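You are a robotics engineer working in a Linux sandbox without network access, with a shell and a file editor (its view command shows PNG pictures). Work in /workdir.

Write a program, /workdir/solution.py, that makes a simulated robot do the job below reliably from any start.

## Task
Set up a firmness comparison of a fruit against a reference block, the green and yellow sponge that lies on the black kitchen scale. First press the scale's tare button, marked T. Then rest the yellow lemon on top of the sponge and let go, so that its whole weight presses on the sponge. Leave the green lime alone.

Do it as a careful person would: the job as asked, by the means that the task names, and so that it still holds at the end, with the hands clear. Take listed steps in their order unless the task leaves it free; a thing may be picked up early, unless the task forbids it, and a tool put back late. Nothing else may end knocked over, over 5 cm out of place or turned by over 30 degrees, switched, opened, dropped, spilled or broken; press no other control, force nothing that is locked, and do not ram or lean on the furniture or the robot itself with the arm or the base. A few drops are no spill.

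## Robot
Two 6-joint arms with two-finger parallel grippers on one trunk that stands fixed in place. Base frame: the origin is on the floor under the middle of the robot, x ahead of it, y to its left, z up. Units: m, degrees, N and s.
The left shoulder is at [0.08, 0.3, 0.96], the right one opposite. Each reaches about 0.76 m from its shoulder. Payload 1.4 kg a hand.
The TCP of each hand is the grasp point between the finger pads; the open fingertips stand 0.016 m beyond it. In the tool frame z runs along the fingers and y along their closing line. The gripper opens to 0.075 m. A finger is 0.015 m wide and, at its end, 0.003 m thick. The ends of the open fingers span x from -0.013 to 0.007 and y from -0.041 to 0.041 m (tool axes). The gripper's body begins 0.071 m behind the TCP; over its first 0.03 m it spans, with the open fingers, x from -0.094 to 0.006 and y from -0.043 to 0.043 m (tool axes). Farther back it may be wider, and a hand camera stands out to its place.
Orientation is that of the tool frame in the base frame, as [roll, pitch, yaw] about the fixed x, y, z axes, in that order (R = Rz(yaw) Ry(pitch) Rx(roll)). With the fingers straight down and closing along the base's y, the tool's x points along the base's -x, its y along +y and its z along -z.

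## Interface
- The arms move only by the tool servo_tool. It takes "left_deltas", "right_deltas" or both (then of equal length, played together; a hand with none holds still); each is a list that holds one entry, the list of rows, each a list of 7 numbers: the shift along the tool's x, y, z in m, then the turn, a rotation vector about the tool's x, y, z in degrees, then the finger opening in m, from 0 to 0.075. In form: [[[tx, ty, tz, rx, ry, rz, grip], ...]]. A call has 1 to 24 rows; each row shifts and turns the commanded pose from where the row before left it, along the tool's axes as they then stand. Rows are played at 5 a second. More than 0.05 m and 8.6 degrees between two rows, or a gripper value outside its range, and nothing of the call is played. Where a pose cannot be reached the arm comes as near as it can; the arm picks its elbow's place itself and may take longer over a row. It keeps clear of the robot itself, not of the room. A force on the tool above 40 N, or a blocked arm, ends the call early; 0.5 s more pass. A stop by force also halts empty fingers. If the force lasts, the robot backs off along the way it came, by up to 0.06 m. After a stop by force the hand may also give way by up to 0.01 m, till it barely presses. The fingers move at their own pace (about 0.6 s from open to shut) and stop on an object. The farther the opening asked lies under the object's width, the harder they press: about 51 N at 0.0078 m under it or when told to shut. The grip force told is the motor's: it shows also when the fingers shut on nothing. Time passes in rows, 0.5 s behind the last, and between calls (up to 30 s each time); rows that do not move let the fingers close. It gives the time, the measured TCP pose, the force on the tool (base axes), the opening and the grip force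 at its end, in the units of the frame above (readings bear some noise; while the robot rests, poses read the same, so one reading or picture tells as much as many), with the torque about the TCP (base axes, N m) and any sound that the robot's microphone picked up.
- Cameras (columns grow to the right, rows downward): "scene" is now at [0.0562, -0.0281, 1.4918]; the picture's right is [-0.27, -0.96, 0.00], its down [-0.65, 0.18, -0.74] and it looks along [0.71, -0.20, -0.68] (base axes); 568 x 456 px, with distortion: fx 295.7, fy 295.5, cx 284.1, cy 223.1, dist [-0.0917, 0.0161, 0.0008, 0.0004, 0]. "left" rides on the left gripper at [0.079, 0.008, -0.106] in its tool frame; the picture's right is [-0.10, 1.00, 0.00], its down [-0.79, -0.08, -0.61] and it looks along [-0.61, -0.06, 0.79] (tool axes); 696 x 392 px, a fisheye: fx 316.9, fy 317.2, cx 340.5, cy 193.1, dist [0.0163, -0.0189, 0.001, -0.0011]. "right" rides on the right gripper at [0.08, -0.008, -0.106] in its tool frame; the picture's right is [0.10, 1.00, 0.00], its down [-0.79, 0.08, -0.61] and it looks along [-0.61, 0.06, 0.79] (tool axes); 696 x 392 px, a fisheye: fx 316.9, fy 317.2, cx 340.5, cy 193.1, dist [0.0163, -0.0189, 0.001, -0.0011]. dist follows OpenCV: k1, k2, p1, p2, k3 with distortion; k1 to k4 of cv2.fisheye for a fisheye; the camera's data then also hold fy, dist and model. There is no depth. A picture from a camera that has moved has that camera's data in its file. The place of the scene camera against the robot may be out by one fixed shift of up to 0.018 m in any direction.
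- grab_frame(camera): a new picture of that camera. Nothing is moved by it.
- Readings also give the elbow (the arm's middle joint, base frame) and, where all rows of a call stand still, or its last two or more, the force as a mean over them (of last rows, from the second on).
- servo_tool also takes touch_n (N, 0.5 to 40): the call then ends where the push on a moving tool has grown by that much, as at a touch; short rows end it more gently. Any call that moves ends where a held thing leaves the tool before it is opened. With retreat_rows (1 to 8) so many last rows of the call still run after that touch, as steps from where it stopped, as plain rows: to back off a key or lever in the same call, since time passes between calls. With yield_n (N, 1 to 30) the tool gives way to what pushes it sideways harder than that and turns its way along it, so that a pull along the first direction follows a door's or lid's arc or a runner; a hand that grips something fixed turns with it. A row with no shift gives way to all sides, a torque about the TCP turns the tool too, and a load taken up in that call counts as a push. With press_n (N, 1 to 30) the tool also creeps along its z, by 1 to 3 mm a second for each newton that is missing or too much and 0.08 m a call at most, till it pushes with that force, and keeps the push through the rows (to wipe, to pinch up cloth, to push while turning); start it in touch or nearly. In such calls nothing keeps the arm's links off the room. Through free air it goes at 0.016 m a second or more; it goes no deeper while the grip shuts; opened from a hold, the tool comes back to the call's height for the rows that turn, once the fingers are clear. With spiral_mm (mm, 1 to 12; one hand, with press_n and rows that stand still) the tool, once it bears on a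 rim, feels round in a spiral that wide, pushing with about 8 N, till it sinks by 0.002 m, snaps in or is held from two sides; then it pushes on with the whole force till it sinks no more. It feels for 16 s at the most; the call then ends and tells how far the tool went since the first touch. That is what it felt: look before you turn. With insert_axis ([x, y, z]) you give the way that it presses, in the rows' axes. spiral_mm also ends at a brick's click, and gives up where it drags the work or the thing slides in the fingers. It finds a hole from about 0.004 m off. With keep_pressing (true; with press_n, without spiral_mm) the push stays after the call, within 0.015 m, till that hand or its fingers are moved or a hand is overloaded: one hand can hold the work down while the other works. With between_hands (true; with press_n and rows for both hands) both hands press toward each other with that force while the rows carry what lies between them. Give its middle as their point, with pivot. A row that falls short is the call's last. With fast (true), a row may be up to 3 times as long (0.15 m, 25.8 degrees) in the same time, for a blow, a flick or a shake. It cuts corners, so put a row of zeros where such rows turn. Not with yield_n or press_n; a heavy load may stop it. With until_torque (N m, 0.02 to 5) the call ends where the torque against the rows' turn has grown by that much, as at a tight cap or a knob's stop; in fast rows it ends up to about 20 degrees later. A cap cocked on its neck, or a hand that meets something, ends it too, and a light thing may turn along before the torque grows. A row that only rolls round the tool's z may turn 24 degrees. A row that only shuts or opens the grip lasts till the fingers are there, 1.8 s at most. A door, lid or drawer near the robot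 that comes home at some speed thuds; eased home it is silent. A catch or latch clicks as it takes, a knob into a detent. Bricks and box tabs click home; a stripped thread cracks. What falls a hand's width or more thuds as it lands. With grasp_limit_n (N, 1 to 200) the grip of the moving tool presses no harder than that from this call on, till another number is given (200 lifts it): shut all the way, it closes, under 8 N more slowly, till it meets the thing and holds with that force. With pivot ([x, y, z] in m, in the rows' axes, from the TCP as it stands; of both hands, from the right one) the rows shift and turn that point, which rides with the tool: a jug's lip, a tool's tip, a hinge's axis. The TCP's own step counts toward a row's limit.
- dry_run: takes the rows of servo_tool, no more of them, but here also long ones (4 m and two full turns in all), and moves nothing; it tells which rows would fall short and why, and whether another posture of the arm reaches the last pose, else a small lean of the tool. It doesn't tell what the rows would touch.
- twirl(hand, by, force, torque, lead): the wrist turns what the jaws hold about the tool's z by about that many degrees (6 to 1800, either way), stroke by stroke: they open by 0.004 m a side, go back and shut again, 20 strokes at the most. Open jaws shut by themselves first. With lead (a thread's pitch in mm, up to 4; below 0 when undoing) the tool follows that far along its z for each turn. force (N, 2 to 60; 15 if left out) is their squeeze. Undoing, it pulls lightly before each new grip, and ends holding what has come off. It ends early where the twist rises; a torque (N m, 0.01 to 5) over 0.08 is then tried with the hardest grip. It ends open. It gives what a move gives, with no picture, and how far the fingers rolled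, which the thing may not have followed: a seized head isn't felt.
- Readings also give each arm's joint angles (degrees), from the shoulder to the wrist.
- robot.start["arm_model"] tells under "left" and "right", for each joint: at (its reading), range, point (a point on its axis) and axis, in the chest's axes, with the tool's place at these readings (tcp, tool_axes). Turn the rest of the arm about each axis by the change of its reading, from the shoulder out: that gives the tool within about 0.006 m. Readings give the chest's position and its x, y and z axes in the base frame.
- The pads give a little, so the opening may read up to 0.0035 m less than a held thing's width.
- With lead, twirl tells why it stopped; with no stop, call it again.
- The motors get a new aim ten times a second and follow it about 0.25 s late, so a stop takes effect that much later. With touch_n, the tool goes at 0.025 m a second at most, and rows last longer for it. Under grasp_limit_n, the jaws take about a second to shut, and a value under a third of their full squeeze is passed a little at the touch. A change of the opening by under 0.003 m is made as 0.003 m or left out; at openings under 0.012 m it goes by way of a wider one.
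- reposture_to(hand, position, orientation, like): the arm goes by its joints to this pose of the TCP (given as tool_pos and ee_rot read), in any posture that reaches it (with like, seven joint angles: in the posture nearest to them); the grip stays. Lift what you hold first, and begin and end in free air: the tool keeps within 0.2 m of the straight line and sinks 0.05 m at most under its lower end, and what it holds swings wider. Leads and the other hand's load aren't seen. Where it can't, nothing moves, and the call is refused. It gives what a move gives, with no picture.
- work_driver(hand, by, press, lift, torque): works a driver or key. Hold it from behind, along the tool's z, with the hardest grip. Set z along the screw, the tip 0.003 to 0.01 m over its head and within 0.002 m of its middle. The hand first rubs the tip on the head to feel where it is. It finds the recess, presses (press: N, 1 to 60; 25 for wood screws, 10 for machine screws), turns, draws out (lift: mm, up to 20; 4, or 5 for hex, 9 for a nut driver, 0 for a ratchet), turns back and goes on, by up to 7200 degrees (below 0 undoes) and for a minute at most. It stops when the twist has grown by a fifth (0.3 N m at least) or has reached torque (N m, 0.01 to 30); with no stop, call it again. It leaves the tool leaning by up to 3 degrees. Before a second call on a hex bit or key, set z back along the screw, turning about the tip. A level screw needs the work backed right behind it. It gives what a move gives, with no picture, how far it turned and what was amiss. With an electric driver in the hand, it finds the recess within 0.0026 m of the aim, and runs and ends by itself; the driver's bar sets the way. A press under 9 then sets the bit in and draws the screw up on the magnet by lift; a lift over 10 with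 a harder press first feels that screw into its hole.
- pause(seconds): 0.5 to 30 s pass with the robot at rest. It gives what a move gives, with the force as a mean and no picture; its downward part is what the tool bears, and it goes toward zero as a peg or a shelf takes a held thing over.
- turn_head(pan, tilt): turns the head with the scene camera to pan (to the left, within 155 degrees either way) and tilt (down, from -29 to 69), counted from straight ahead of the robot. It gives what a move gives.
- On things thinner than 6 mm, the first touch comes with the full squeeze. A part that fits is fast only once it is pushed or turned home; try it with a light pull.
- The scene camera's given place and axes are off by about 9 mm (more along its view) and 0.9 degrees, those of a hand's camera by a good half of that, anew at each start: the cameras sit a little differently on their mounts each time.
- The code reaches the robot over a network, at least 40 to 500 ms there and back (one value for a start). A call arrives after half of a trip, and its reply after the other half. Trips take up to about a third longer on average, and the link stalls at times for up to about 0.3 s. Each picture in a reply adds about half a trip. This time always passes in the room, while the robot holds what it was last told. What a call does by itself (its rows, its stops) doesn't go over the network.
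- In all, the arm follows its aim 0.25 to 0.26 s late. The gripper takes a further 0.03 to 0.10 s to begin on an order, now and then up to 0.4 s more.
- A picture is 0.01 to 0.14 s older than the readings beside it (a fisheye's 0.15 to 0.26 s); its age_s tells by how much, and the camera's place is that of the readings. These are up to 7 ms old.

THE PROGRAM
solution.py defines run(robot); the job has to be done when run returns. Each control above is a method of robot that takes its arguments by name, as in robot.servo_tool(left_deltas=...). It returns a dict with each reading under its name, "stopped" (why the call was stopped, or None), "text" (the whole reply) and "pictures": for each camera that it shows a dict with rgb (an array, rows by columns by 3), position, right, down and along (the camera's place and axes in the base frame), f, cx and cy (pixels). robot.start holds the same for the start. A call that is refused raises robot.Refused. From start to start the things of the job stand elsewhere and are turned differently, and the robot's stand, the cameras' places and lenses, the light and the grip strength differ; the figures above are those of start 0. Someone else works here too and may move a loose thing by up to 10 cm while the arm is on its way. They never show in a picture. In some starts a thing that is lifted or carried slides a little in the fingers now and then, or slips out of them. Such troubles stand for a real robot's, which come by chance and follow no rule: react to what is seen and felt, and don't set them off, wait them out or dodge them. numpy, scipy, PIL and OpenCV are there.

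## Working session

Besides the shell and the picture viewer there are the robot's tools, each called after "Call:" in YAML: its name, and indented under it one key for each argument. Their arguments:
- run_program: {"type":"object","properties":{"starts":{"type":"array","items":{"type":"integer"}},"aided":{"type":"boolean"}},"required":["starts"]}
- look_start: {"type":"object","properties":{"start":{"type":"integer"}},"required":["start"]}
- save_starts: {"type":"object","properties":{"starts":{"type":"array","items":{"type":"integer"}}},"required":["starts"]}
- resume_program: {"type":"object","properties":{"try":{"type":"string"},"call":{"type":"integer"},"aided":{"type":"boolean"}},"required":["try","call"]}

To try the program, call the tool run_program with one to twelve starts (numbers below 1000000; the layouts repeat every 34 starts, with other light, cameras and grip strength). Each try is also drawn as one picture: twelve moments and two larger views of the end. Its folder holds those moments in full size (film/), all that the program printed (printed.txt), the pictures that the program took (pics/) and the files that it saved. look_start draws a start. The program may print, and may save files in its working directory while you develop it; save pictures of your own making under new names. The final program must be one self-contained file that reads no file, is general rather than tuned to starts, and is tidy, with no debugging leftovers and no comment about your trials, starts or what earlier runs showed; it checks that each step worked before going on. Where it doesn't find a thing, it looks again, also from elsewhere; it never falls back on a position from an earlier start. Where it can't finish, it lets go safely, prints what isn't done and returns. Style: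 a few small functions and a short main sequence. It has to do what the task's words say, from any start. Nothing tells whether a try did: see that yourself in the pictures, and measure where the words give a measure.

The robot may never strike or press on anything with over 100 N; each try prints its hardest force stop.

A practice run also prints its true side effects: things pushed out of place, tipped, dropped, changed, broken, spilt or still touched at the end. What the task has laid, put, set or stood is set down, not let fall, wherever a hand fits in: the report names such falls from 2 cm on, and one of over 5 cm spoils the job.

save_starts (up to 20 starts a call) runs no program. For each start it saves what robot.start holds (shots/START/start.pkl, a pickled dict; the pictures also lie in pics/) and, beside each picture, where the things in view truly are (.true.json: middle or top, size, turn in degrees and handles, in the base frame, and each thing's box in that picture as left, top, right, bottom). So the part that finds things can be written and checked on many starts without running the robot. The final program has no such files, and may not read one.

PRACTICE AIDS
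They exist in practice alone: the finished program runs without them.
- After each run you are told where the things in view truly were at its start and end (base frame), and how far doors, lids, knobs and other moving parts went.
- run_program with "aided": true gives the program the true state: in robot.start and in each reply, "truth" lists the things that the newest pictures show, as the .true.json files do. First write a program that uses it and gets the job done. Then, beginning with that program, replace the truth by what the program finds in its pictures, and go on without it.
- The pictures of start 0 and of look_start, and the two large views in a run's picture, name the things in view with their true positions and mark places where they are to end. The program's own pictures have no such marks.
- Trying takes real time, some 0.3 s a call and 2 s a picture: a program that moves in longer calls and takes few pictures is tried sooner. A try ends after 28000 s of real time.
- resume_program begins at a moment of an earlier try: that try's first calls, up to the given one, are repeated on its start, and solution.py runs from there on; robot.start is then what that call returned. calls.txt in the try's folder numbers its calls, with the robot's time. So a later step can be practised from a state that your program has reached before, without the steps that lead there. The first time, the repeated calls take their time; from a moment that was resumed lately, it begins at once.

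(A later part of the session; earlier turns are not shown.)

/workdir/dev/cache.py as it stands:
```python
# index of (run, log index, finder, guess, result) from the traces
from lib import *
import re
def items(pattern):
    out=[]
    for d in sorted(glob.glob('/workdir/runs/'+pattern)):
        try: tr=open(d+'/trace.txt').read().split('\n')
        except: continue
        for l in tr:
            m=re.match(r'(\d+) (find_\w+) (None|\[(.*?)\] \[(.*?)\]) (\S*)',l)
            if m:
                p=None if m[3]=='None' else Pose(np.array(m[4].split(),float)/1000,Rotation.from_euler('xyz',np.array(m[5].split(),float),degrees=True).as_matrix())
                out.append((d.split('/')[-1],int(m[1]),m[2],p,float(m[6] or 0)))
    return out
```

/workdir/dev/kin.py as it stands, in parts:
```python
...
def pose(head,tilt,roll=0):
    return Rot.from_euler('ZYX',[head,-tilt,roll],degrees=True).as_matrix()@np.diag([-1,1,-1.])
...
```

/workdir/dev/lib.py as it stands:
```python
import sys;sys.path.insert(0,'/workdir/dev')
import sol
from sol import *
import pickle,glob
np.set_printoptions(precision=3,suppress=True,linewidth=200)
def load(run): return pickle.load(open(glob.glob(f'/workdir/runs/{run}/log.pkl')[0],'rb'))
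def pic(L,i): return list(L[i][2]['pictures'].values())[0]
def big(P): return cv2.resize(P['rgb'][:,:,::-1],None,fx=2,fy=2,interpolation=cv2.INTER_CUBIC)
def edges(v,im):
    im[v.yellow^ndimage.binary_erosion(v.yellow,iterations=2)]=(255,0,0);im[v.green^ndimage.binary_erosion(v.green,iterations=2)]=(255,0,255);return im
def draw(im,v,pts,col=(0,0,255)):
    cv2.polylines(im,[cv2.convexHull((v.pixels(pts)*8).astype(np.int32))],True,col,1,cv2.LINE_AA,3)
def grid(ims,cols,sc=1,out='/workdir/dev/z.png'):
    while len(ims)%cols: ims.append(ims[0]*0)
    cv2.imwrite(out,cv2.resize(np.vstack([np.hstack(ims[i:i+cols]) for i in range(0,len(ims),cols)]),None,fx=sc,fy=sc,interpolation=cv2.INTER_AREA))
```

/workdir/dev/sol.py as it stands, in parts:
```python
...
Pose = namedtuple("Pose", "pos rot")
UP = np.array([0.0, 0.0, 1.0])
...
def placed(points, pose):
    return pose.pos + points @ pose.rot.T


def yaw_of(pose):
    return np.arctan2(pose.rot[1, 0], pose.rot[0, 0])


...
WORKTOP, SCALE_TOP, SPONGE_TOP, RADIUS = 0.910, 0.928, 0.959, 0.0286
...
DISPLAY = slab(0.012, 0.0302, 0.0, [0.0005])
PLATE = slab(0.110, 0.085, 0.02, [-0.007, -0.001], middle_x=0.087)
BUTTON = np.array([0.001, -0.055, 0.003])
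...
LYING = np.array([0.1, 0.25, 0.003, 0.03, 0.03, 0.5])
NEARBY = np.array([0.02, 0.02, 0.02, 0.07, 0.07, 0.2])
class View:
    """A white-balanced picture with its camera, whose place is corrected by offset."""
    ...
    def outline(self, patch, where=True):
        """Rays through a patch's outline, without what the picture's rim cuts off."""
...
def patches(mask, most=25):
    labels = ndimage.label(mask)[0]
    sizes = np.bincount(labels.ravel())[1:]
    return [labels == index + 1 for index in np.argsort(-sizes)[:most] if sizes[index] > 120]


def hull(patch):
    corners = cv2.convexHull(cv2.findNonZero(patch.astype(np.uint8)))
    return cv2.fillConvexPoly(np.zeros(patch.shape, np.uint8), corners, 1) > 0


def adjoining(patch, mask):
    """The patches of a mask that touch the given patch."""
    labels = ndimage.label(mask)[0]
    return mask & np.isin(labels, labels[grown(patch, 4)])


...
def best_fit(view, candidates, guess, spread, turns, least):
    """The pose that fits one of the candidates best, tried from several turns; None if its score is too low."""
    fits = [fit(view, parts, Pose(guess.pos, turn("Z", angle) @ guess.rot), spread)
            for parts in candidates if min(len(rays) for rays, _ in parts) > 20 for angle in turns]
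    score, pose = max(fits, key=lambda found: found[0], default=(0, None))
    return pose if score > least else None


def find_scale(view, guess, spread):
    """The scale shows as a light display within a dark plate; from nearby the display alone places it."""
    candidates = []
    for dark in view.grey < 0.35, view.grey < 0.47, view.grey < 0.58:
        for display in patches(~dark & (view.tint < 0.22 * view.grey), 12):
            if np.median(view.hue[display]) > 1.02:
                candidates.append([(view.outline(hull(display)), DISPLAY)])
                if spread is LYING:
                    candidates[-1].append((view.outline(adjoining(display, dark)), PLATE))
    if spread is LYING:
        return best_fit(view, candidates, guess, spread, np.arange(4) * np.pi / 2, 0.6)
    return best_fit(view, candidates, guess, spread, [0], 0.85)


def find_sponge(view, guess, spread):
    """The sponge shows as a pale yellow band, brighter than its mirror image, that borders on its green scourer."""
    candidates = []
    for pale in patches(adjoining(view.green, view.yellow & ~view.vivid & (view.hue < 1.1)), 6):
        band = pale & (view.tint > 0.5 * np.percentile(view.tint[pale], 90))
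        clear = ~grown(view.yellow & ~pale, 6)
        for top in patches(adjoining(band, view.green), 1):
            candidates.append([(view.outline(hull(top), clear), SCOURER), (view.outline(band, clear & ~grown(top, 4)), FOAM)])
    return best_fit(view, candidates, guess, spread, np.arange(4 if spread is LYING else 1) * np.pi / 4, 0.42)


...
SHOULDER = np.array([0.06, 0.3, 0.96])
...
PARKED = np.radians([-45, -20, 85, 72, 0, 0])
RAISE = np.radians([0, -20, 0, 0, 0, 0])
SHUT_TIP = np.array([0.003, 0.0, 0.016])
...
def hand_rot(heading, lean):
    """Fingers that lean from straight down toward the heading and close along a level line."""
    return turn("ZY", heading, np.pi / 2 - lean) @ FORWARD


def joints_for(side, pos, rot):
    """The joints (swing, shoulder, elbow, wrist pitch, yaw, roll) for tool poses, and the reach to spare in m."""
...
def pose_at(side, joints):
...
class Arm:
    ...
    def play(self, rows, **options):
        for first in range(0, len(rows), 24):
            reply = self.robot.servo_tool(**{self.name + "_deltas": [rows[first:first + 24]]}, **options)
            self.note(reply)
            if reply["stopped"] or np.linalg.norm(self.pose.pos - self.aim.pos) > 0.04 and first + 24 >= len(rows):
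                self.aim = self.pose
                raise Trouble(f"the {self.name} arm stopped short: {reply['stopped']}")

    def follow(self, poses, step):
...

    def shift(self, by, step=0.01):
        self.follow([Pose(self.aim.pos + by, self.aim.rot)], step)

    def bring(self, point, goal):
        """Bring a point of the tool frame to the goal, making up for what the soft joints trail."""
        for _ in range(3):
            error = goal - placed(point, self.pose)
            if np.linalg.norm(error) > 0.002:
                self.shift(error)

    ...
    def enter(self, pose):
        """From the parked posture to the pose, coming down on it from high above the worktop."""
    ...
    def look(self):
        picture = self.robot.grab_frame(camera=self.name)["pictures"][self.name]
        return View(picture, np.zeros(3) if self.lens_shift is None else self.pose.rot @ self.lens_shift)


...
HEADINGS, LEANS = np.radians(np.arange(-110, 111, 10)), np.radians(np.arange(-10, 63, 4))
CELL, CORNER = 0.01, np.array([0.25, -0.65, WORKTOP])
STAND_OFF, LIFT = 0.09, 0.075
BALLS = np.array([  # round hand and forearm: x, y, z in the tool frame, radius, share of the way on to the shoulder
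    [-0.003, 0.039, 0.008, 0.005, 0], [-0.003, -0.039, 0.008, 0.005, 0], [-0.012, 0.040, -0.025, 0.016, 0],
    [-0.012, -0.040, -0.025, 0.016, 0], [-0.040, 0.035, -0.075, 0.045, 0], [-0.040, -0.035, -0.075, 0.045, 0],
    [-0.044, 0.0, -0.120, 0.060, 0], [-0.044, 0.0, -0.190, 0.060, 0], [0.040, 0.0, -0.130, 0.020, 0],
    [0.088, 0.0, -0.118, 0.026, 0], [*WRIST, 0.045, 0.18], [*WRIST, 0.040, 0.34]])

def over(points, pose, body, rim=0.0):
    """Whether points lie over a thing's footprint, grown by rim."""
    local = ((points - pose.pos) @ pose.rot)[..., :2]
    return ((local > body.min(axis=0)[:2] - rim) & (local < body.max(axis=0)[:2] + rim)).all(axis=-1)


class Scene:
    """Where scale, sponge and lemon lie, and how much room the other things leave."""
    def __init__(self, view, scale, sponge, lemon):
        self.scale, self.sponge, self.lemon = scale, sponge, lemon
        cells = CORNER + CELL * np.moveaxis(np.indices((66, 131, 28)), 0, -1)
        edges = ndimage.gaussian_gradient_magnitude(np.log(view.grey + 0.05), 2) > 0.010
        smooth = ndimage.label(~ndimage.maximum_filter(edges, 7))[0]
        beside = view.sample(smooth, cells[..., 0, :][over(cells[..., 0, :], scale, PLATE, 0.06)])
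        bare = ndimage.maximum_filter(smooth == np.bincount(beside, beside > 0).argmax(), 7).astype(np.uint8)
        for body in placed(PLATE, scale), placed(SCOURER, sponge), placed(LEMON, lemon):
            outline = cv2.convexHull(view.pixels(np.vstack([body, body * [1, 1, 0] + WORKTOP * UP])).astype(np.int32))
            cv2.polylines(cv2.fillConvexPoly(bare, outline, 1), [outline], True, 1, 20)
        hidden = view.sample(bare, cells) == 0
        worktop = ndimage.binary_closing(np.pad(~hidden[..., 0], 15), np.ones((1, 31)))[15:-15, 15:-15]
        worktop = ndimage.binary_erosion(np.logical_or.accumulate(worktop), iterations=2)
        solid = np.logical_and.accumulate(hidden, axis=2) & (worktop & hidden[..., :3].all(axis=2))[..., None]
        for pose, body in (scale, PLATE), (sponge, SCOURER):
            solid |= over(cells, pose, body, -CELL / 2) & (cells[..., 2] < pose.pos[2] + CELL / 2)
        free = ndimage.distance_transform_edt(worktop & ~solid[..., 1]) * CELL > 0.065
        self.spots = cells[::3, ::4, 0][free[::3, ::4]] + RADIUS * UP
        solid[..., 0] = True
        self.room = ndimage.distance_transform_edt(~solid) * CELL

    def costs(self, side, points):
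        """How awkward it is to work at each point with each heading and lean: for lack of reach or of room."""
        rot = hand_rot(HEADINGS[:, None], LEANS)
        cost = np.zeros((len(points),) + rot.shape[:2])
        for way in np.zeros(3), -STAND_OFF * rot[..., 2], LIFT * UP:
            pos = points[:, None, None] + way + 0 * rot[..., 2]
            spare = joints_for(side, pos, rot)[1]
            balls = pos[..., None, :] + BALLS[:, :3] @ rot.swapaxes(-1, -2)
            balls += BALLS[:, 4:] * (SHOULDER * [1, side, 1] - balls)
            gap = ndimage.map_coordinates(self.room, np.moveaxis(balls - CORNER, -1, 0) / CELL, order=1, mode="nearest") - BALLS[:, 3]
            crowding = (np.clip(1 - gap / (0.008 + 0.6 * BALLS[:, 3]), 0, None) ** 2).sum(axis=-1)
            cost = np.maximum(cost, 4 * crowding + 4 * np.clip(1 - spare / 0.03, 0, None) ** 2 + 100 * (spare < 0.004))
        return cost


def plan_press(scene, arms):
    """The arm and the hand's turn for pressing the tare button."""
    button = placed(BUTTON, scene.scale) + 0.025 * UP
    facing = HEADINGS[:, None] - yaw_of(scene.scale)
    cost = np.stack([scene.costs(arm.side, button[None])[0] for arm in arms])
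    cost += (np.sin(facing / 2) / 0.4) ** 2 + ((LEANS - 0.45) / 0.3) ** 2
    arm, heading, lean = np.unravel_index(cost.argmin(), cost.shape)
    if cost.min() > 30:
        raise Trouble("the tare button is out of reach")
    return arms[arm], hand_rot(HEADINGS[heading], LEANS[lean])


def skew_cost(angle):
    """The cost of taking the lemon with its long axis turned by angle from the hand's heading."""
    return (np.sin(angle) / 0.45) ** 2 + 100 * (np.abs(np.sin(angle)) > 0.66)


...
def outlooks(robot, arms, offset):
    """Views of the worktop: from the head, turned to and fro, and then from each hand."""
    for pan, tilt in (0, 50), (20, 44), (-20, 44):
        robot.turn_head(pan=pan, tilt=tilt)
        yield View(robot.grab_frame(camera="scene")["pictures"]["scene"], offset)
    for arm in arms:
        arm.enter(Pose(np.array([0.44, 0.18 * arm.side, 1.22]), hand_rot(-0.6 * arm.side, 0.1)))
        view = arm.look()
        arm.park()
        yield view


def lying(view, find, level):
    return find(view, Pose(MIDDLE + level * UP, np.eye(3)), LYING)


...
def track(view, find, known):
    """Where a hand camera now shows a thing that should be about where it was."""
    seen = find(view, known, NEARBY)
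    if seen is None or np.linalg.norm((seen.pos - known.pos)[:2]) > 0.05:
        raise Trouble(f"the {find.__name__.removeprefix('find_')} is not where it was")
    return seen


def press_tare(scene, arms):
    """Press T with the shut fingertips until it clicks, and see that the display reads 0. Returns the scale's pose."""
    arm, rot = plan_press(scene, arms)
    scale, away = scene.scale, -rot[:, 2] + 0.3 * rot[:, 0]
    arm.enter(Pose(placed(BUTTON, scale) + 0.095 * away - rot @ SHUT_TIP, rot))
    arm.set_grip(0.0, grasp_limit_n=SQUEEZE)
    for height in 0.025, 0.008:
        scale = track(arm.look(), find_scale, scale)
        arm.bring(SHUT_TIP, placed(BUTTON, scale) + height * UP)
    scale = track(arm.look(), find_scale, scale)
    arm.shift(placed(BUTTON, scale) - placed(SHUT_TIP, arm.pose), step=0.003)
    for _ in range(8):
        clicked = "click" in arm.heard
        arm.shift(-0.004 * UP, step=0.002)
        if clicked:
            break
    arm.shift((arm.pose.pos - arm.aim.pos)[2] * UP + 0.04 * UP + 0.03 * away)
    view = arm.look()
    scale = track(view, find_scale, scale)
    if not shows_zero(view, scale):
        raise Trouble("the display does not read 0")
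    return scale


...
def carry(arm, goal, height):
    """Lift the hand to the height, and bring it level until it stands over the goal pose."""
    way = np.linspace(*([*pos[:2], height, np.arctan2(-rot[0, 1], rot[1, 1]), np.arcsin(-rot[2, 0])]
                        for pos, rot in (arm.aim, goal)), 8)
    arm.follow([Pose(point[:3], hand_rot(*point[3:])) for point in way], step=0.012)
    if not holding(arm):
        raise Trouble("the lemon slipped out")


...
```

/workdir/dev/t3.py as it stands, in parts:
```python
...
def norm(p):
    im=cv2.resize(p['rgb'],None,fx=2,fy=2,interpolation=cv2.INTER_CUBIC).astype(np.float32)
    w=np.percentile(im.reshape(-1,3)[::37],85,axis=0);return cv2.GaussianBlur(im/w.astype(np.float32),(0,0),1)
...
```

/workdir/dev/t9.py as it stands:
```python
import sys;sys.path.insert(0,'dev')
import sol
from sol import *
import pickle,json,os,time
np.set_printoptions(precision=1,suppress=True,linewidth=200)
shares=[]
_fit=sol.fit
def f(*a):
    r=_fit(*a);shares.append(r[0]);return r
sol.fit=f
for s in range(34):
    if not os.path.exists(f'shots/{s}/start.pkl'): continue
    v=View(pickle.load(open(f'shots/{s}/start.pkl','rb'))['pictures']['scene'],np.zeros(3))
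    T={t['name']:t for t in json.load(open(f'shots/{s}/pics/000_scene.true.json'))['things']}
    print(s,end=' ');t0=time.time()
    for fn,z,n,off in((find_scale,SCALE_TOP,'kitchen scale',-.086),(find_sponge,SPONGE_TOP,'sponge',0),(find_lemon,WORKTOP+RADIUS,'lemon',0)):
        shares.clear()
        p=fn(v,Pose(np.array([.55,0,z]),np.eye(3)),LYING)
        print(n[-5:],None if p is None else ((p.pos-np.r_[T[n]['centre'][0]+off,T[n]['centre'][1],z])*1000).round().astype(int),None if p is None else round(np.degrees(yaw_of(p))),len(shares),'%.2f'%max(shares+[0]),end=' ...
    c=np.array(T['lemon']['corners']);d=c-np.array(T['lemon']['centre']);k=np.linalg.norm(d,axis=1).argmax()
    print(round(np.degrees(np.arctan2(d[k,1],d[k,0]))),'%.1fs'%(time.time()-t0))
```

```bash
cd /workdir && python3 - <<'E'
s=open('dev/sol.py').read()
old=s[s.index('def find_scale'):s.index('def find_sponge')]
new='''def find_scale(view, guess, spread):
    """The scale shows as a light display within a dark plate; from nearby the display alone places it."""
    candidates = []
    for dark in view.grey < 0.35, view.grey < 0.47, view.grey < 0.58:
        for display in patches(~dark & (view.tint < 0.22 * view.grey), 12):
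            if np.median(view.hue[display]) > 0.99:
                candidates.append([(view.outline(hull(display)), DISPLAY)])
                if spread is LYING:
                    candidates[-1].append((view.outline(adjoining(display, dark)), PLATE))
    if spread is LYING:
        return best_fit(view, candidates, guess, spread, np.arange(4) * np.pi / 2, 0.6)
    return best_fit(view, candidates, guess, spread, [0], 0.85)


'''
open('dev/sol.py','w').write(s.replace(old,new))
E
cd dev && time python3 t30.py '011*' '006*' 2>&1 | cut -c1-170
```

```text
006_start33
   11 lean 26 [0.98 0.98 0.98] 30 [14.  1.  2.] [-1. -0.  1.] old 0.98 [0.7  0.19 1.07 0.06 0.22] False
   15 lean 26 [0.98 0.98 0.98] 26 [ 8. -1.  4.] [-1. -3.  1.] old 0.98 [ 0.65  0.2   1.09 -0.    0.13] False
   18 lean 26 [0.98 0.98 0.89] 23 [ 8. -1.  4.] [-1. -3.  1.] old 0.98 [ 0.6   0.19  1.09 -0.01  0.06] False
   23 lean 25 [0.98 0.98 0.97] 28 [10. -1.  4.] [-1. -1.  1.] old 0.98 [0.64 0.17 1.09 0.   0.18] True
006_start9
   10 lean 26 [0.99 0.99 0.98] 18 [ -5. -21.  -2.] [ 1. -1.  0.] old 0.99 [0.71 0.22 1.07 0.06 0.11] False
   14 lean 26 [0.98 0.98 0.98] 19 [ -5. -22.  -1.] [ 1. -1.  0.] old 0.99 [0.66 0.23 1.08 0.01 0.05] False
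   18 lean 26 [0.98 0.98 0.95] 18 [ -3. -23.  -2.] [ 1. -1.  1.] old 0.98 [0.63 0.23 1.08 0.   0.03] False
   23 lean 25 [0.99 0.98 0.98] 25 [ -5. -23.  -1.] [ 1. -1. -0.] old 0.99 [0.67 0.22 1.08 0.   0.07] True
011_start0
   13 lean 42 [0.95 0.95 0.94] 20 [17.  1. 15.] [ 1. -2.  3.] old 0.96 [0.68 0.27 1.07 0.04 0.13] False
   17 lean 42 [0.96 0.96 0.74] 22 [21.  7. 12.] [-1. -3. -2.] old 0.99 [0.57 0.19 1.06 0.03 0.08] False
   21 lean 43 [0.97 0.96 0.72] 20 [21.  8. 11.] [-1. -3. -1.] old 0.99 [0.55 0.24 1.06 0.05 0.18] False
   25 lean 41 [0.96 0.96 0.91] 25 [22.  4. 12.] [-1. -2. -1.] old 0.99 [0.59 0.18 1.07 0.03 0.08] True
011_start17
   10 lean 26 [0.99 0.98 0.96] 21 [ -4. -16. -15.] [ 1.  1. -2.] old 0.98 [0.68 0.2  1.06 0.05 0.1 ] False
   14 lean 26 [0.98 0.98 0.95] 21 [  8. -14. -13.] [ 2.  4. -2.] old 0.98 [0.61 0.22 1.07 0.02 0.05] False
   18 lean 27 [0.97 0.97 0.87] 20 [  9. -14. -13.] [ 2.  4. -2.] old 0.97 [0.59 0.22 1.07 0.02 0.06] False
   24 lean 25 [0.98 0.97 0.96] 24 [  1. -17. -10.] [ 1.  2. -2.] old 0.99 [0.65 0.2  1.07 0.02 0.07] True
011_start2
   13 lean 38 [0.99 0.98 0.98] 16 [2. 1. 3.] [-0. -2. -1.] old 0.99 [0.68 0.19 1.05 0.06 0.12] False
   17 lean 39 [0.97 0.97 0.96] 22 [ 6.  7. -0.] [-0. -1. -2.] old 0.99 [0.64 0.19 1.06 0.05 0.11] False
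   21 lean 38 [0.97 0.95 0.74] 19 [3. 7. 2.] [-0. -2. -1.] old 0.98 [0.57 0.19 1.05 0.08 0.16] False
   27 lean 37 [0.98 0.98 0.97] 23 [5. 5. 1.] [-1. -1. -2.] old 0.99 [0.64 0.18 1.06 0.05 0.11] True
011_start22
   13 lean 34 [0.99 0.98 0.98] 19 [-0. 11. -1.] [-0. -0.  0.] old 0.99 [0.69 0.2  1.05 0.07 0.16] False
   16 lean 34 [0.98 0.98 0.97] 27 [ 1. 12. -1.] [-0.  0.  1.] old 0.98 [0.62 0.18 1.06 0.05 0.12] False
   20 lean 34 [0.96 0.96 0.77] 27 [ 2. 11. -0.] [-0.  1.  1.] old 0.97 [0.56 0.21 1.05 0.07 0.15] False
   26 lean 33 [0.98 0.98 0.98] 27 [ 1. 10. -1.] [-0.  1.  0.] old 0.99 [0.63 0.18 1.06 0.06 0.16] True
011_start24
   13 lean 38 [0.99 0.98 0.98] 21 [-12.  -5.  -5.] [-1. -1.  4.] old 0.98 [0.74 0.24 1.02 0.11 0.16] False
   16 lean 38 [0.98 0.97 0.96] 26 [-9. -5. -4.] [-1.  1.  3.] old 0.99 [0.67 0.24 1.03 0.08 0.13] False
   20 lean 38 [0.96 0.96 0.39] 24 [-7. -3. -4.] [-1.  1.  4.] old 0.98 [0.62 0.29 1.02 0.13 0.29] False
   25 lean 37 [0.98 0.97 0.96] 23 [-14.  -7.  -2.] [-2. -0.  3.] old 0.99 [0.68 0.22 1.03 0.09 0.13] True
011_start25
   13 lean 34 [0.97 0.96 0.96] 21 [-20.  23.  24.] [ 3. -2. -6.] old 0.96 [0.65 0.22 1.05 0.04 0.09] False
   17 lean 35 [0.95 0.95 0.94] 24 [-15.  23.  18.] [ 3. -3. -5.] old 0.98 [0.64 0.2  1.08 0.01 0.06] False
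   19 lean 35 [0.93 0.92 0.85] 28 [-15.  21.  15.] [ 4. -3. -4.] old 0.97 [0.61 0.22 1.06 0.03 0.09] False
   24 lean 33 [0.96 0.95 0.94] 24 [-13.  26.  19.] [ 3. -1. -5.] old 0.99 [0.65 0.19 1.07 0.01 0.08] True
011_start26
   13 lean 38 [0.97 0.97 0.96] 19 [ 2.  4. 11.] [ 2. -1. -7.] old 0.96 [0.7  0.25 1.06 0.04 0.12] False
   16 lean 39 [0.96 0.96 0.96] 20 [10.  8.  7.] [ 2.  0. -5.] old 0.97 [0.66 0.24 1.08 0.01 0.06] False
   19 lean 38 [0.94 0.85 0.69] 18 [6. 7. 7.] [ 3. -1. -5.] old 0.96 [0.62 0.28 1.07 0.01 0.11] False
   23 lean 37 [0.97 0.97 0.97] 22 [ 5.  9. 11.] [ 2. -1. -6.] old 0.99 [0.66 0.22 1.08 0.01 0.07] True
011_start27
   11 lean 42 [0.96 0.93 0.66] 18 [-26.  22.  16.] [ 4. -1. -4.] old 0.94 [0.64 0.3  1.05 0.02 0.08] False
   15 lean 42 [0.98 0.97 0.58] 18 [-23.  29.  11.] [ 4. -0. -3.] old 0.98 [0.64 0.29 1.06 0.   0.04] False
   18 lean 43 [0.94 0.79 0.59] 17 [-24.  29.   8.] [ 4. -1. -3.] old 0.95 [0.59 0.34 1.05 0.01 0.18] False
   23 lean 41 [0.98 0.98 0.96] 19 [-25.  29.  13.] [ 3. -0. -4.] old 0.98 [0.64 0.28 1.05 0.03 0.1 ] True
011_start3
   13 lean 42 [0.99 0.98 0.98] 21 [ -3. -12.  -1.] [ 1.  0. -3.] old 0.98 [0.72 0.26 1.04 0.09 0.17] False
   17 lean 43 [0.98 0.98 0.96] 22 [-1. -7.  0.] [ 2.  1. -3.] old 0.98 [0.62 0.25 1.05 0.06 0.17] False
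   20 lean 43 [0.87 0.84 0.77] 20 [-1. -8. -0.] [ 2.  1. -1.] old 0.85 [0.6  0.31 1.03 0.16 0.47] False
   24 lean 41 [0.98 0.98 0.98] 23 [ -3. -10.   0.] [ 1.  1. -4.] old 0.99 [0.64 0.21 1.05 0.06 0.11] True
011_start32
   13 lean 42 [0.98 0.97 0.  ] 16 [ -7.   0. -12.] [-0.  1. -1.] old 0.97 [0.71 0.31 1.06 0.02 0.06] False
   17 lean 42 [0.97 0.95 0.73] 16 [ -7.   4. -10.] [ 0.  1. -1.] old 0.96 [0.71 0.38 1.06 0.   0.07] False
   21 lean 42 [0.9  0.77 0.75] 10 [-10.   6.  -6.] [-1.  0. -1.] old 0.75 [ 0.7   0.45  1.04 -0.    0.25] False
   31 lean 46 [0.98 0.96 0.  ] 12 [ -5.  -2. -11.] [-0.  1. -0.] old 0.97 [0.7  0.35 1.05 0.06 0.2 ] False
   35 lean 46 [0.97 0.68 0.  ] 9 [-11.   4.  -7.] [-0.  1. -1.] old 0.84 [0.68 0.39 1.05 0.02 0.2 ] False
   57 lean 46 [0.98 0.97 0.  ] 15 [ -4.  -3. -12.] [-0.  0. -0.] old 0.97 [0.69 0.34 1.05 0.06 0.2 ] False
   61 lean 46 [0.97 0.93 0.78] 9 [-8.  2. -8.] [-0.  1. -1.] old 0.96 [0.67 0.37 1.05 0.02 0.21] False
   64 lean 46 [0. 0. 0.] 5 None None old 0.78 None None
   74 lean 46 [0.98 0.97 0.  ] 14 [ -7.  -3. -11.] [-1.  1. -1.] old 0.98 [0.7  0.33 1.05 0.05 0.17] False
   77 lean 46 [0.96 0.   0.  ] 6 [-8.  2. -7.] [-0.  1. -1.] old 0.84 [0.67 0.4  1.05 0.02 0.23] False
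   81 lean 47 [0.89 0.   0.  ] 10 [ 22. -34. -13.] [-1.  1.  2.] old 0.95 [ 0.21  0.22  1.01 -0.06 -0.01] False
   92 lean 45 [0.98 0.   0.  ] 14 [ -8.   4. -10.] [-0.  0. -1.] old 0.80 [ 0.75  0.44  1.05 -0.01  0.14] False
   102 lean 46 [0.98 0.97 0.  ] 14 [ -6.  -2. -11.] [-0.  1. -0.] old 0.98 [0.7  0.33 1.05 0.05 0.17] False
   106 lean 46 [0.96 0.   0.  ] 8 [-9.  1. -7.] [-0.  1. -1.] old 0.87 [0.68 0.39 1.05 0.02 0.22] False
   110 lean 48 [0.87 0.   0.  ] 11 [ 18. -39. -14.] [ 0. -2.  1.] old 0.95 [ 0.22  0.24  1.01 -0.07 -0.01] False
   121 lean 45 [0.97 0.   0.  ] 12 [-9.  4. -8.] [-0.  0. -1.] old 0.68 [0.72 0.42 1.05 0.01 0.14] False
011_start5
   13 lean 42 [0.98 0.98 0.97] 19 [-8. -2.  0.] [ 1. -1. -0.] old 0.98 [0.71 0.24 1.05 0.08 0.13] False
   17 lean 43 [0.97 0.97 0.97] 20 [-9. -0. -0.] [ 1. -0. -0.] old 0.98 [0.62 0.21 1.05 0.06 0.1 ] False
   20 lean 42 [0.97 0.68 0.68] 23 [-11.  -1.   0.] [ 1. -2.  0.] old 0.97 [0.56 0.27 1.06 0.07 0.28] False
   25 lean 41 [0.97 0.97 0.97] 22 [-13.  -3.   2.] [ 0. -2. -1.] old 0.98 [0.61 0.19 1.05 0.07 0.12] True
011_start7
   11 lean 38 [0.98 0.97 0.93] 25 [-3.  3. 20.] [ 1. -3. -2.] old 0.97 [0.67 0.28 1.07 0.   0.04] False
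   14 lean 39 [0.97 0.97 0.96] 21 [-7.  1. 17.] [ 0. -3. -3.] old 0.98 [ 0.68  0.27  1.07 -0.01  0.04] False
   17 lean 39 [0.95 0.95 0.67] 20 [-4.  5. 13.] [ 1. -3. -2.] old 0.97 [ 0.66  0.31  1.07 -0.01  0.03] False
   21 lean 37 [0.97 0.97 0.96] 23 [-3.  5. 16.] [ 1. -2. -2.] old 0.99 [ 0.67  0.26  1.08 -0.    0.05] True
real	0m42.922s
user	0m39.823s
sys	0m1.346s
```

```bash
cd /workdir && cp dev/sol.py dev/sol_v2.py && python3 - <<'E'
s=open('dev/sol.py').read()
def rep(a,b):
    global s
    assert s.count(a)==1,(s.count(a),a)
    s=s.replace(a,b)
rep('''            if np.median(view.hue[display]) > 0.99:
''','''            if np.median(view.hue[display]) > 0.99 and display.sum() > 0.5 * hull(display).sum():
''')
rep('''    return best_fit(view, candidates, guess, spread, [0], 0.85)''','''    return best_fit(view, candidates, guess, spread, [0], 0.88)''')
rep('''    for height in 0.025, 0.008:
        scale = track(arm.look(), find_scale, scale)
        arm.bring(SHUT_TIP, placed(BUTTON, scale) + height * UP)
    scale = track(arm.look(), find_scale, scale)
''','''    for height in 0.025, 0.008:
        scale = track(arm.look(), find_scale, scale)
        arm.bring(SHUT_TIP, placed(BUTTON, scale) + height * UP)
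    scale = find_scale(arm.look(), scale, NEARBY) or scale
''')
old=s[s.index('    def costs(self'):s.index('def plan_press')]
rep(old,'''    def costs(self, side, points):
        """How awkward it is to work at each point with each heading and lean: for lack of reach or of room."""
        rot = hand_rot(HEADINGS[:, None], LEANS)
        ways = np.stack(np.broadcast_arrays(0, -STAND_OFF * rot[..., 2], LIFT * UP))
        pos = points[:, None, None] + ways[:, None]
        spare = joints_for(side, pos[:2], rot)[1].min(axis=0)
        balls = pos[..., None, :] + BALLS[:, :3] @ rot.swapaxes(-1, -2)
        balls += BALLS[:, 4:] * (SHOULDER * [1, side, 1] - balls)
        room = ndimage.map_coordinates(self.room, np.moveaxis(balls - CORNER, -1, 0) / CELL, order=1, mode="nearest")
        crowding = np.clip(1 - (room - BALLS[:, 3]) / (0.008 + 0.6 * BALLS[:, 3]), 0, None)
        straining = np.clip(1 - spare / 0.03, 0, None)
        return 4 * (crowding ** 2 + crowding ** 4).sum(axis=-1).max(axis=0) + 8 * straining ** 2 + 100 * (spare < 0.008)


''')
rep("[0.088, 0.0, -0.118, 0.026, 0]","[0.088, 0.0, -0.118, 0.020, 0]")
rep("solid |= over(cells, pose, body, -CELL / 2)","solid |= over(cells, pose, body, 0.003)")
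rep('''            if reply["stopped"] or np.linalg.norm(self.pose.pos - self.aim.pos) > 0.04 and first + 24 >= len(rows):
''','''            if reply["stopped"]:
''')
rep('''    def shift(self, by, step=0.01):''','''    def within_reach(self, pos, rot):
        """The pose, drawn level toward the shoulder by as much as the arm lacks to reach it."""
        inward = (SHOULDER * [1, self.side, 1] - pos) * [1, 1, 0]
        places = pos + np.linspace(0, 0.06, 31)[:, None] * inward / np.linalg.norm(inward)
        return Pose(places[np.argmax(joints_for(self.side, places, rot)[1] > 0.003)], rot)

    def shift(self, by, step=0.01):''')
rep("arm.follow([Pose(point[:3], hand_rot(*point[3:])) for point in way], step=0.012)","arm.follow([arm.within_reach(point[:3], hand_rot(*point[3:])) for point in way], step=0.012)")
rep("arm.enter(Pose(np.array([0.44, 0.18 * arm.side, 1.22]), hand_rot(-0.6 * arm.side, 0.1)))","arm.enter(Pose(np.array([0.33, 0.15 * arm.side, 1.1]), hand_rot(-0.3 * arm.side, 0.05)))")
open('dev/sol.py','w').write(s)
E
python3 - <<'E'
import sys;sys.path.insert(0,'/workdir/dev')
from lib import *
for side in 1,-1:
    j,sp=joints_for(side,np.array([0.33,0.15*side,1.1]),hand_rot(-0.3*side,0.05));print(np.degrees(j),sp, pose_at(side,j+RAISE).pos)
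    print(pose_at(side,PARKED))
E
python3 dev/t14.py 'runs/011*/log.pkl'; python3 dev/t14.py 'runs/004*/log.pkl'; grep -h plan_ runs/011_start5/trace.txt
```

```text
[ 27.834  25.294  43.785 108.105   0.529 -10.632] -0.07018135049431554 [0.272 0.18  1.19 ]
Pose(pos=array([0.242, 0.482, 1.16 ]), rot=array([[-0.517, -0.707,  0.482],
       [-0.517,  0.707,  0.482],
       [-0.682,  0.   , -0.731]]))
[ 27.834  25.294  43.785 108.105  -0.529  10.632] -0.07018135049431554 [ 0.272 -0.18   1.19 ]
Pose(pos=array([ 0.242, -0.482,  1.16 ]), rot=array([[-0.517,  0.707,  0.482],
       [ 0.517,  0.707, -0.482],
       [-0.682,  0.   , -0.731]]))
start0 press left (-10, 34) 0.3 | lemon [ 0.525 -0.078] -84 left (-60, 46) None (-10, 50) 1.1 61 3.1 0.2
start17 press left (0, 26) 0.0 | lemon [0.579 0.02 ] 129 left (-40, 42) None (0, 42) 0.3 54 3.4 0.2
start2 press left (-20, 30) 0.3 | lemon [ 0.632 -0.017] -16 left (-20, 54) None (0, 54) 4.1 29 3.0 0.1
start22 press right (0, 30) 0.1 | lemon [ 0.464 -0.243] -142 right (40, 50) None (20, 50) 0.2 38 3.6 0.1
start24 press left (-10, 30) 0.1 | lemon [ 0.486 -0.106] 178 left (-10, 46) None (0, 46) 0.2 43 3.0 0.1
start25 press right (0, 30) 0.1 | lemon [ 0.546 -0.142] -60 right (-40, 46) None (20, 50) 0.9 40 3.3 0.1
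start26 press right (10, 30) 0.1 | lemon [ 0.412 -0.21 ] -99 right (60, 50) None (20, 54) 1.1 63 3.3 0.2
start27 press right (20, 34) 0.5 | lemon [ 0.571 -0.257] -143 right (10, 50) None (30, 62) 2.7 48 2.7 0.2
start3 press left (0, 34) 0.2 | lemon [ 0.567 -0.075] 67 right (30, 30) [ 0.49  -0.05   0.939] (0, 30) 15.5 54 2.9 0.2
start32 press right (0, 38) 0.5 | lemon [ 0.611 -0.216] 127 right (-40, 50) None (30, 62) 2.5 44 3.9 0.2
start5 press left (-10, 34) 0.3 | lemon [ 0.626 -0.042] -79 left (-40, 54) None (-10, 54) 14.2 58 2.8 0.2
start7 press right (10, 34) 0.3 | lemon [ 0.594 -0.128] 131 right (-20, 50) None (20, 58) 1.8 65 2.8 0.2
start0 press left (-10, 34) 0.3 | lemon [ 0.525 -0.078] -84 left (-60, 46) None (-10, 50) 1.1 61 3.1 0.2
start17 press left (0, 26) 0.0 | lemon [0.579 0.02 ] 130 left (-40, 42) None (0, 42) 0.3 47 3.4 0.2
start22 press right (0, 30) 0.1 | lemon [ 0.464 -0.243] -142 right (40, 50) None (20, 50) 0.2 39 3.6 0.1
start24 press left (-10, 30) 0.1 | lemon [ 0.486 -0.107] 178 left (-10, 46) None (0, 46) 0.2 45 3.0 0.2
start26 press right (10, 30) 0.1 | lemon [ 0.412 -0.21 ] -98 right (60, 50) None (20, 54) 1.1 61 3.1 0.2
start27 press right (20, 34) 0.5 | lemon [ 0.571 -0.257] -143 right (10, 50) None (30, 62) 2.6 48 2.4 0.2
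start3 press left (0, 34) 0.2 | lemon [ 0.567 -0.075] 67 right (30, 30) [ 0.49  -0.05   0.939] (0, 30) 15.5 54 2.4 0.2
start31 press left (-10, 34) 0.3 | lemon [ 0.444 -0.073] -75 left (-70, 46) None (-10, 50) 0.9 32 2.9 0.1
start33 press left (0, 26) 0.0 | lemon [ 0.437 -0.066] 82 left (-90, 38) None (0, 38) 0.6 55 2.4 0.2
start5 press left (-10, 34) 0.3 | lemon [ 0.626 -0.041] -81 left (-40, 54) None (-10, 54) 14.4 57 2.7 0.2
start7 press right (10, 34) 0.3 | lemon [ 0.594 -0.129] 130 right (-20, 50) None (20, 58) 1.8 63 2.9 0.2
start9 press left (0, 26) 0.0 | lemon [ 0.564 -0.006] 38 right (40, 42) [ 0.49  -0.01   0.939] (0, 42) 3.4 27 2.4 0.1
6 plan_press left (-10, 42) 
32 plan_move left (-40, 58) None (-10, 58) 
56 plan_move left (-40, 58) None (-20, 58) 
79 plan_move left (-30, 58) None (-20, 58) 
102 plan_move left (-40, 58) None (0, 62) 
122 plan_move left (-40, 58) None (0, 62) 
143 plan_move right (10, 54) [490.  -50.  938.6] (-10, 46) 
```

```bash
cd /workdir && time python3 dev/t9.py
```

```text
0 scale [-19 -16  -2] 0 64 0.86 | ponge [-24 -17   0] 0 8 0.95 | lemon [-21 -12   0] -85 8 0.98 | -84 2.5s
1 scale [15 -7  0] 0 92 0.93 | ponge [16 -8  1] 0 4 0.88 | lemon [ 13 -10   1] -84 8 0.88 | -80 2.8s
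2 scale [ -1 -11   1] 0 100 0.95 | ponge [  1 -11   1] 1 4 0.74 | lemon [  5 -17   1] -15 8 0.89 | 171 3.1s
3 scale [ 5  8 -1] 0 84 0.88 | ponge [2 8 0] 0 4 0.95 | lemon [ 3 12  0] 61 8 0.97 | 67 2.7s
4 scale [18  5  0] 1 40 0.98 | ponge [22  9  1] 2 8 0.75 | lemon [19 -1  0] -176 8 0.94 | -175 1.7s
5 scale [18  6  0] 0 64 0.98 | ponge [21  5  1] -3 4 0.73 | lemon [21  2  0] -80 8 0.91 | -75 2.3s
6 scale [ 1 -7  0] 0 68 0.96 | ponge [ 1 -7  1] 0 4 0.89 | lemon [ 0 -9  0] 84 8 0.98 | 86 2.4s
7 scale [ 2  8 -1] 0 80 0.96 | ponge [0 8 1] 0 4 0.83 | lemon [3 9 0] 131 8 0.99 | 133 2.5s
8 scale [17 -5  0] 0 60 0.97 | ponge [18 -6  1] -1 4 0.79 | lemon [20 -8  0] 12 8 0.95 | 13 2.1s
9 scale [ 3 24  0] 1 56 0.97 | ponge [ 4 25  1] -1 8 0.77 | lemon [ 3 20  0] 37 8 0.96 | 35 2.1s
10 scale [-3  6  0] 0 88 0.96 | ponge [-3  5  1] -1 4 0.84 | lemon [-6  3  1] -84 8 0.92 | -80 2.7s
11 scale [13  1  0] -1 76 0.97 | ponge [13 -1  1] -2 4 0.89 | lemon [5 0 0] -123 8 0.98 | -120 2.4s
12 scale [24 30  1] 1 64 0.91 | ponge [29 33  1] 1 4 0.71 | lemon [23 17  1] -103 8 0.77 | -105 2.1s
13 scale [-3  8 -1] 1 112 0.97 | ponge [-4  9  1] 0 4 0.83 | lemon [-2  7  0] 138 8 0.98 | 140 3.2s
14 scale [17 -1  1] 0 84 0.96 | ponge [19 -3  1] -1 4 0.79 | lemon [16 -9  0] 148 8 0.93 | 156 2.6s
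15 scale [12  2  0] 0 60 0.98 | ponge [14  2  1] -1 8 0.76 | lemon [ 9 -4  0] 111 8 0.94 | 113 2.2s
16 scale [ 6 20  0] 1 100 0.98 | ponge [ 8 21  1] 0 4 0.76 | lemon [10 15  0] -170 8 0.93 | -171 3.0s
17 scale [-10  14   0] 0 60 0.98 | ponge [-9 14  1] -1 8 0.75 | lemon [-12   9   0] 130 8 0.96 | 134 2.2s
18 scale [ 0 14  0] -1 48 0.98 | ponge [ 4 14  1] 3 8 0.81 | lemon [-3  8  0] -41 8 0.88 | -34 1.9s
19 scale [15 -5  1] 0 96 0.96 | ponge [18 -4  1] 1 4 0.78 | lemon [ 15 -10   0] 123 8 0.93 | 127 2.8s
20 scale [ 9 -8 -1] -1 100 0.95 | ponge [  8 -10   1] 0 4 0.78 | lemon [  7 -10   0] 9 8 0.97 | 10 2.8s
22 scale [  5 -11   0] -1 80 0.94 | ponge [  7 -12   1] 176 4 0.68 | lemon [  0 -16   0] -142 8 0.94 | -141 2.3s
23 scale [5 0 0] 0 84 0.96 | ponge [6 1 1] 0 4 0.82 | lemon [ 7 -7  1] -116 8 0.83 | -115 2.4s
24 scale [15  5 -1] 1 84 0.94 | ponge [16  7  1] 1 4 0.93 | lemon [17  2  0] 178 8 0.97 | 178 2.6s
25 scale [ 9 -8 -1] 0 100 0.97 | ponge [ 8 -8  1] 0 4 0.77 | lemon [11 -9  0] -59 8 0.97 | -59 2.9s
26 scale [-9  1  0] 0 72 0.98 | ponge [-9  0  1] -1 8 0.85 | lemon [-12   1   0] -98 8 0.95 | -97 2.3s
27 scale [ 13 -23   0] -1 76 0.97 | ponge [ 14 -25   1] -1 4 0.81 | lemon [ 11 -32   0] -142 8 0.92 | -144 2.3s
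28 scale [ 5 10 -1] 0 76 0.91 | ponge [ 4 10  1] 0 4 0.91 | lemon [4 9 0] -160 8 0.98 | -157 2.3s
29 scale [24 -4  0] -1 104 0.95 | ponge [27 -5  1] 0 4 0.81 | lemon [23 -7  1] -92 8 0.90 | -89 2.9s
30 scale [26  8  1] 0 96 0.95 | ponge [32 11  1] 179 4 0.74 | lemon [20  1  1] 166 8 0.80 | 167 2.8s
31 scale [-11  -8  -1] -1 88 0.93 | ponge [-13 -11   1] -1 4 0.88 | lemon [-14  -8   0] -74 8 0.95 | -71 2.5s
32 scale [11 -4  0] 1 84 0.97 | ponge [12 -2  1] 1 4 0.79 | lemon [16 -8  0] 129 8 0.94 | 134 2.6s
33 scale [-4 -2  0] 0 72 0.98 | ponge [-4  0  1] -1 4 0.81 | lemon [-4 -5  1] 81 8 0.93 | 81 2.2s
real	1m24.923s
user	1m24.134s
sys	0m1.025s
```

```bash
cd /workdir && cat > dev/t31.py <<'E'
from lib import *
import types
np.set_printoptions(precision=1,suppress=True,linewidth=220)
L=load(sys.argv[1])
P=[r['pictures']['scene'] for n,k,r in L[1:] if 'scene' in r['pictures']][int(sys.argv[2]) if len(sys.argv)>2 else 0]
v=View(P,np.zeros(3))
th=[lying(v,fn,z) for fn,z in((find_scale,SCALE_TOP),(find_sponge,SPONGE_TOP),(find_lemon,WORKTOP+RADIUS))]
sc=Scene(v,*th)
print([t.pos*1000 for t in th],np.degrees(yaw_of(th[2])))
for side in 1,-1:
    c=sc.costs(side,th[2].pos[None])[0]; sk=skew_cost(HEADINGS-yaw_of(th[2]))
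    print('side',side,np.degrees(LEANS))
    for h,row,k in zip(HEADINGS,c,sk):
        if k<50 and row.min()<60: print('%4.0f %4.1f'%(np.degrees(h),k),row.clip(0,99))
h=(sc.room<.001).sum(2);im=cv2.applyColorMap((h*9).astype(np.uint8),cv2.COLORMAP_JET)
for p in sc.spots: i=((p-CORNER)/CELL).round().astype(int);im[i[0],i[1]]=255
i=((th[2].pos-CORNER)/CELL).round().astype(int);cv2.circle(im,(int(i[1]),int(i[0])),3,(0,255,255),-1)
im=cv2.resize(im[::-1,::-1],(1136,572),interpolation=cv2.INTER_NEAREST)
cv2.imwrite('/workdir/dev/z.png',np.vstack([big(P)[100:700],im]))
E
cd dev && python3 t31.py 011_start5
```

```text
[array([547.9, 114.4, 927.6]), array([653.7, 114.5, 960.1]), array([626.5, -41.6, 938.9])] -78.78276832424245
side 1 [-10.  -6.  -2.   2.   6.  10.  14.  18.  22.  26.  30.  34.  38.  42.  46.  50.  54.  58.  62.]
 -40  1.9 [99.  99.  99.  99.  99.  99.  99.  99.  99.  99.  99.  99.  99.  99.  99.  99.  12.3 18.2 42.8]
side -1 [-10.  -6.  -2.   2.   6.  10.  14.  18.  22.  26.  30.  34.  38.  42.  46.  50.  54.  58.  62.]
```

View /workdir/dev/z.png

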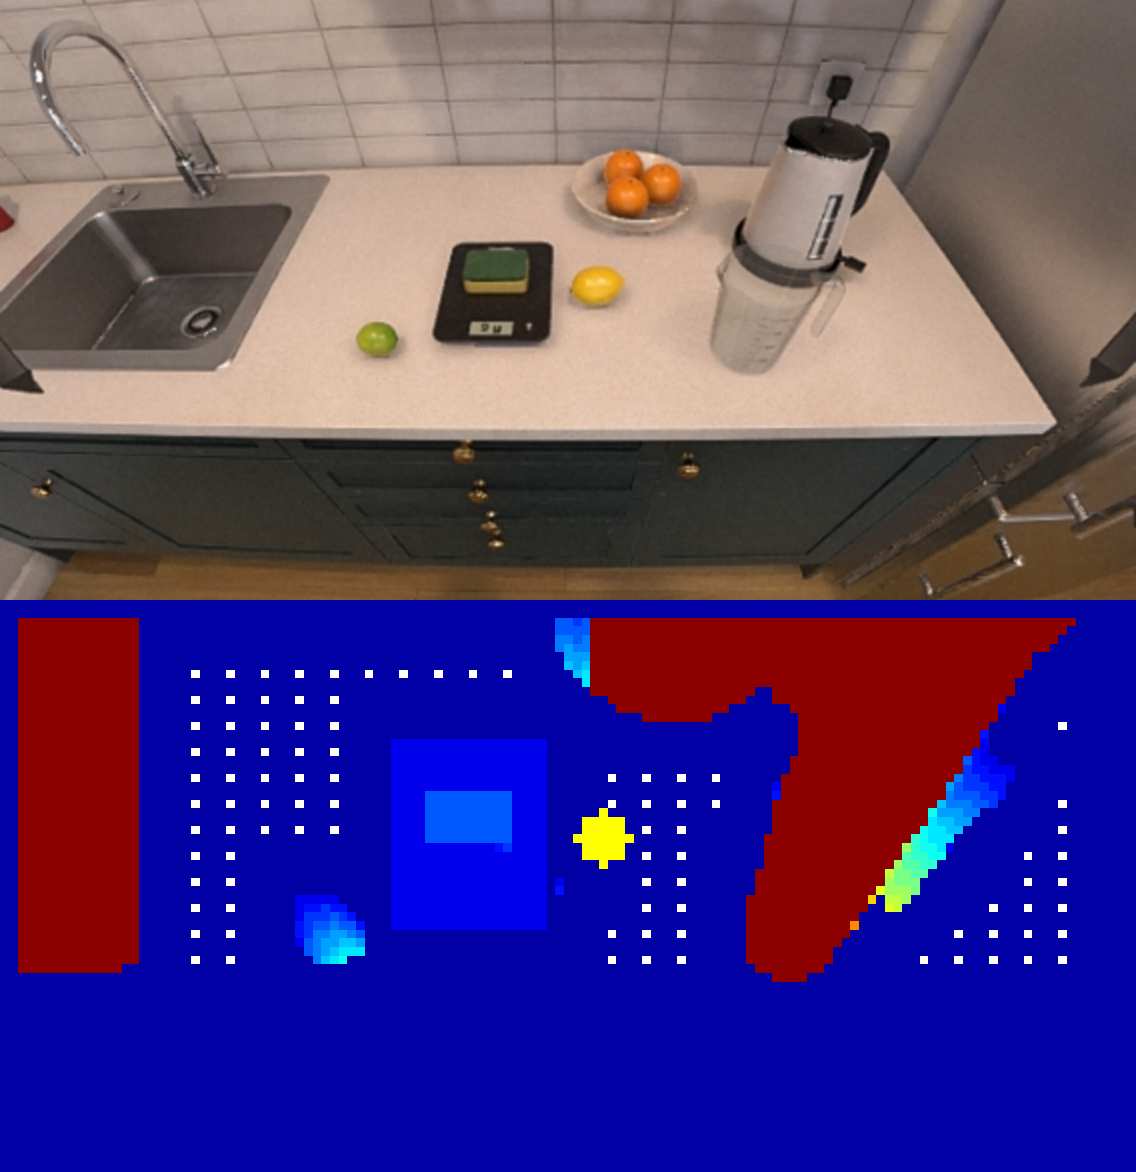

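```bash
cd /workdir && cat > dev/t32.py <<'E'
from lib import *
import types
np.set_printoptions(precision=0,suppress=True,linewidth=220)
p=np.array(eval(sys.argv[1]))
rot=hand_rot(HEADINGS[:,None],LEANS)
for side in 1,-1:
    sp=np.minimum(joints_for(side,p+0*rot[...,2],rot)[1],joints_for(side,p-.09*rot[...,2],rot)[1])*1000
    print('side',side,np.degrees(LEANS)[8:])
    for h,row in zip(HEADINGS,sp):
        if row.max()>-10: print('%6.0f'%np.degrees(h),row[8:])
E
cd dev; python3 t32.py '[.608,-.046,.9386]'; grep -E "find_|plan_" ../runs/011_start5/trace.txt | head -24
```

```text
side 1 [22. 26. 30. 34. 38. 42. 46. 50. 54. 58. 62.]
   -80 [-136. -121. -107.  -92.  -77.  -63.  -52.  -40.  -28.  -17.   -5.]
   -70 [-126. -109.  -91.  -74.  -61.  -47.  -34.  -20.   -7.    6.   19.]
   -60 [-118.  -98.  -80.  -65.  -50.  -34.  -19.   -5.   10.   24.   37.]
   -50 [-113.  -91.  -74.  -58.  -42.  -26.  -10.    6.   21.   36.   50.]
   -40 [-109.  -88.  -71.  -54.  -37.  -21.   -4.   12.   28.   43.   57.]
   -30 [-109.  -87.  -70.  -53.  -36.  -20.   -3.   13.   29.   44.   58.]
   -20 [-111.  -89.  -72.  -56.  -39.  -22.   -6.   10.   25.   40.   54.]
   -10 [-115.  -94.  -77.  -61.  -45.  -29.  -14.    2.   17.   31.   45.]
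     0 [-122. -103.  -84.  -69.  -54.  -40.  -25.  -11.    3.   17.   30.]
    10 [-130. -114.  -98.  -81.  -67.  -54.  -41.  -29.  -16.   -3.    9.]
side -1 [22. 26. 30. 34. 38. 42. 46. 50. 54. 58. 62.]
   -30 [-105.  -93.  -81.  -70.  -58.  -46.  -34.  -23.  -11.   -0.   11.]
   -20 [-94. -79. -64. -49. -33. -18.  -5.   7.  19.  31.  43.]
   -10 [-85. -67. -49. -31. -16.  -2.  12.  26.  40.  53.  66.]
     0 [-78. -58. -38. -22.  -6.   9.  25.  40.  55.  69.  83.]
    10 [-73. -52. -32. -16.   1.  17.  33.  49.  65.  80.  94.]
    20 [-71. -48. -30. -13.   4.  21.  38.  54.  70.  85. 100.]
    30 [-71. -48. -30. -13.   4.  21.  38.  54.  70.  85. 100.]
    40 [-73. -52. -32. -16.   1.  17.  33.  49.  65.  80.  94.]
    50 [-78. -58. -38. -22.  -6.   9.  25.  40.  54.  69.  83.]
    60 [-86. -68. -50. -31. -17.  -3.  11.  25.  39.  53.  66.]
    70 [-95. -80. -64. -49. -34. -19.  -6.   6.  18.  31.  43.]
    80 [-106.  -94.  -82.  -70.  -58.  -47.  -35.  -24.  -13.   -1.   10.]
6 find_scale [547.7 114.5 927.6] [-0. -0. -0.] 0.93
6 find_sponge [649.9 115.3 960. ] [ -0.   1. 172.] 0.64
6 find_lemon [574.6 -39.  988.3] [  0.   0. -62.] 0.86
6 find_lemon [608.1 -40.6 956.2] [ -0.  -0. -77.] 0.98
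6 find_lemon [626.5 -41.6 938.9] [ -0.  -0. -79.] 0.93
6 plan_press left (-10, 42) 
13 find_scale [534.3 112.4 930.9] [ 0. -3. -1.] 0.98
17 find_scale [537.4 114.2 928.6] [ 1. -0. -0.] 0.98
20 find_scale [537.4 113.9 928.1] [ 1. -0.  1.] 0.97
25 find_scale [534.4 111.4 930.7] [ 0. -2. -1.] 0.98
30 find_scale [547.5 114.4 927.6] [-0. -0. -0.] 0.94
30 find_sponge [649.2 115.4 959.9] [ -0.   1. 172.] 0.62
30 find_lemon [574.8 -38.9 988.2] [  0.   0. -63.] 0.85
30 find_lemon [608.1 -40.5 956.3] [  0.  -0. -78.] 0.98
30 find_lemon [626.5 -41.5 938.9] [ -0.  -0. -80.] 0.93
32 find_scale [534.4 111.5 927.6] [-0. -0. -0.] 0.93
32 find_sponge [633.5 111.1 960. ] [ 0. -1. -1.] 0.63
32 find_lemon [561.5 -41.7 988.3] [  0.   0. -63.] 0.85
32 find_lemon [595.  -43.3 956.2] [  0.  -0. -78.] 0.98
32 find_lemon [613.3 -44.2 938.9] [ -0.  -0. -80.] 0.93
32 plan_move left (-40, 58) None (-10, 58) 
36 find_lemon [612.5 -41.9 944.7] [ -1.  -0. -79.] 0.78
40 find_lemon [611.2 -43.7 942.2] [ -0.  -1. -80.] 0.75
44 find_lemon [616.2 -40.6 942.3] [  -0.   -1. -180.] 0.77
```

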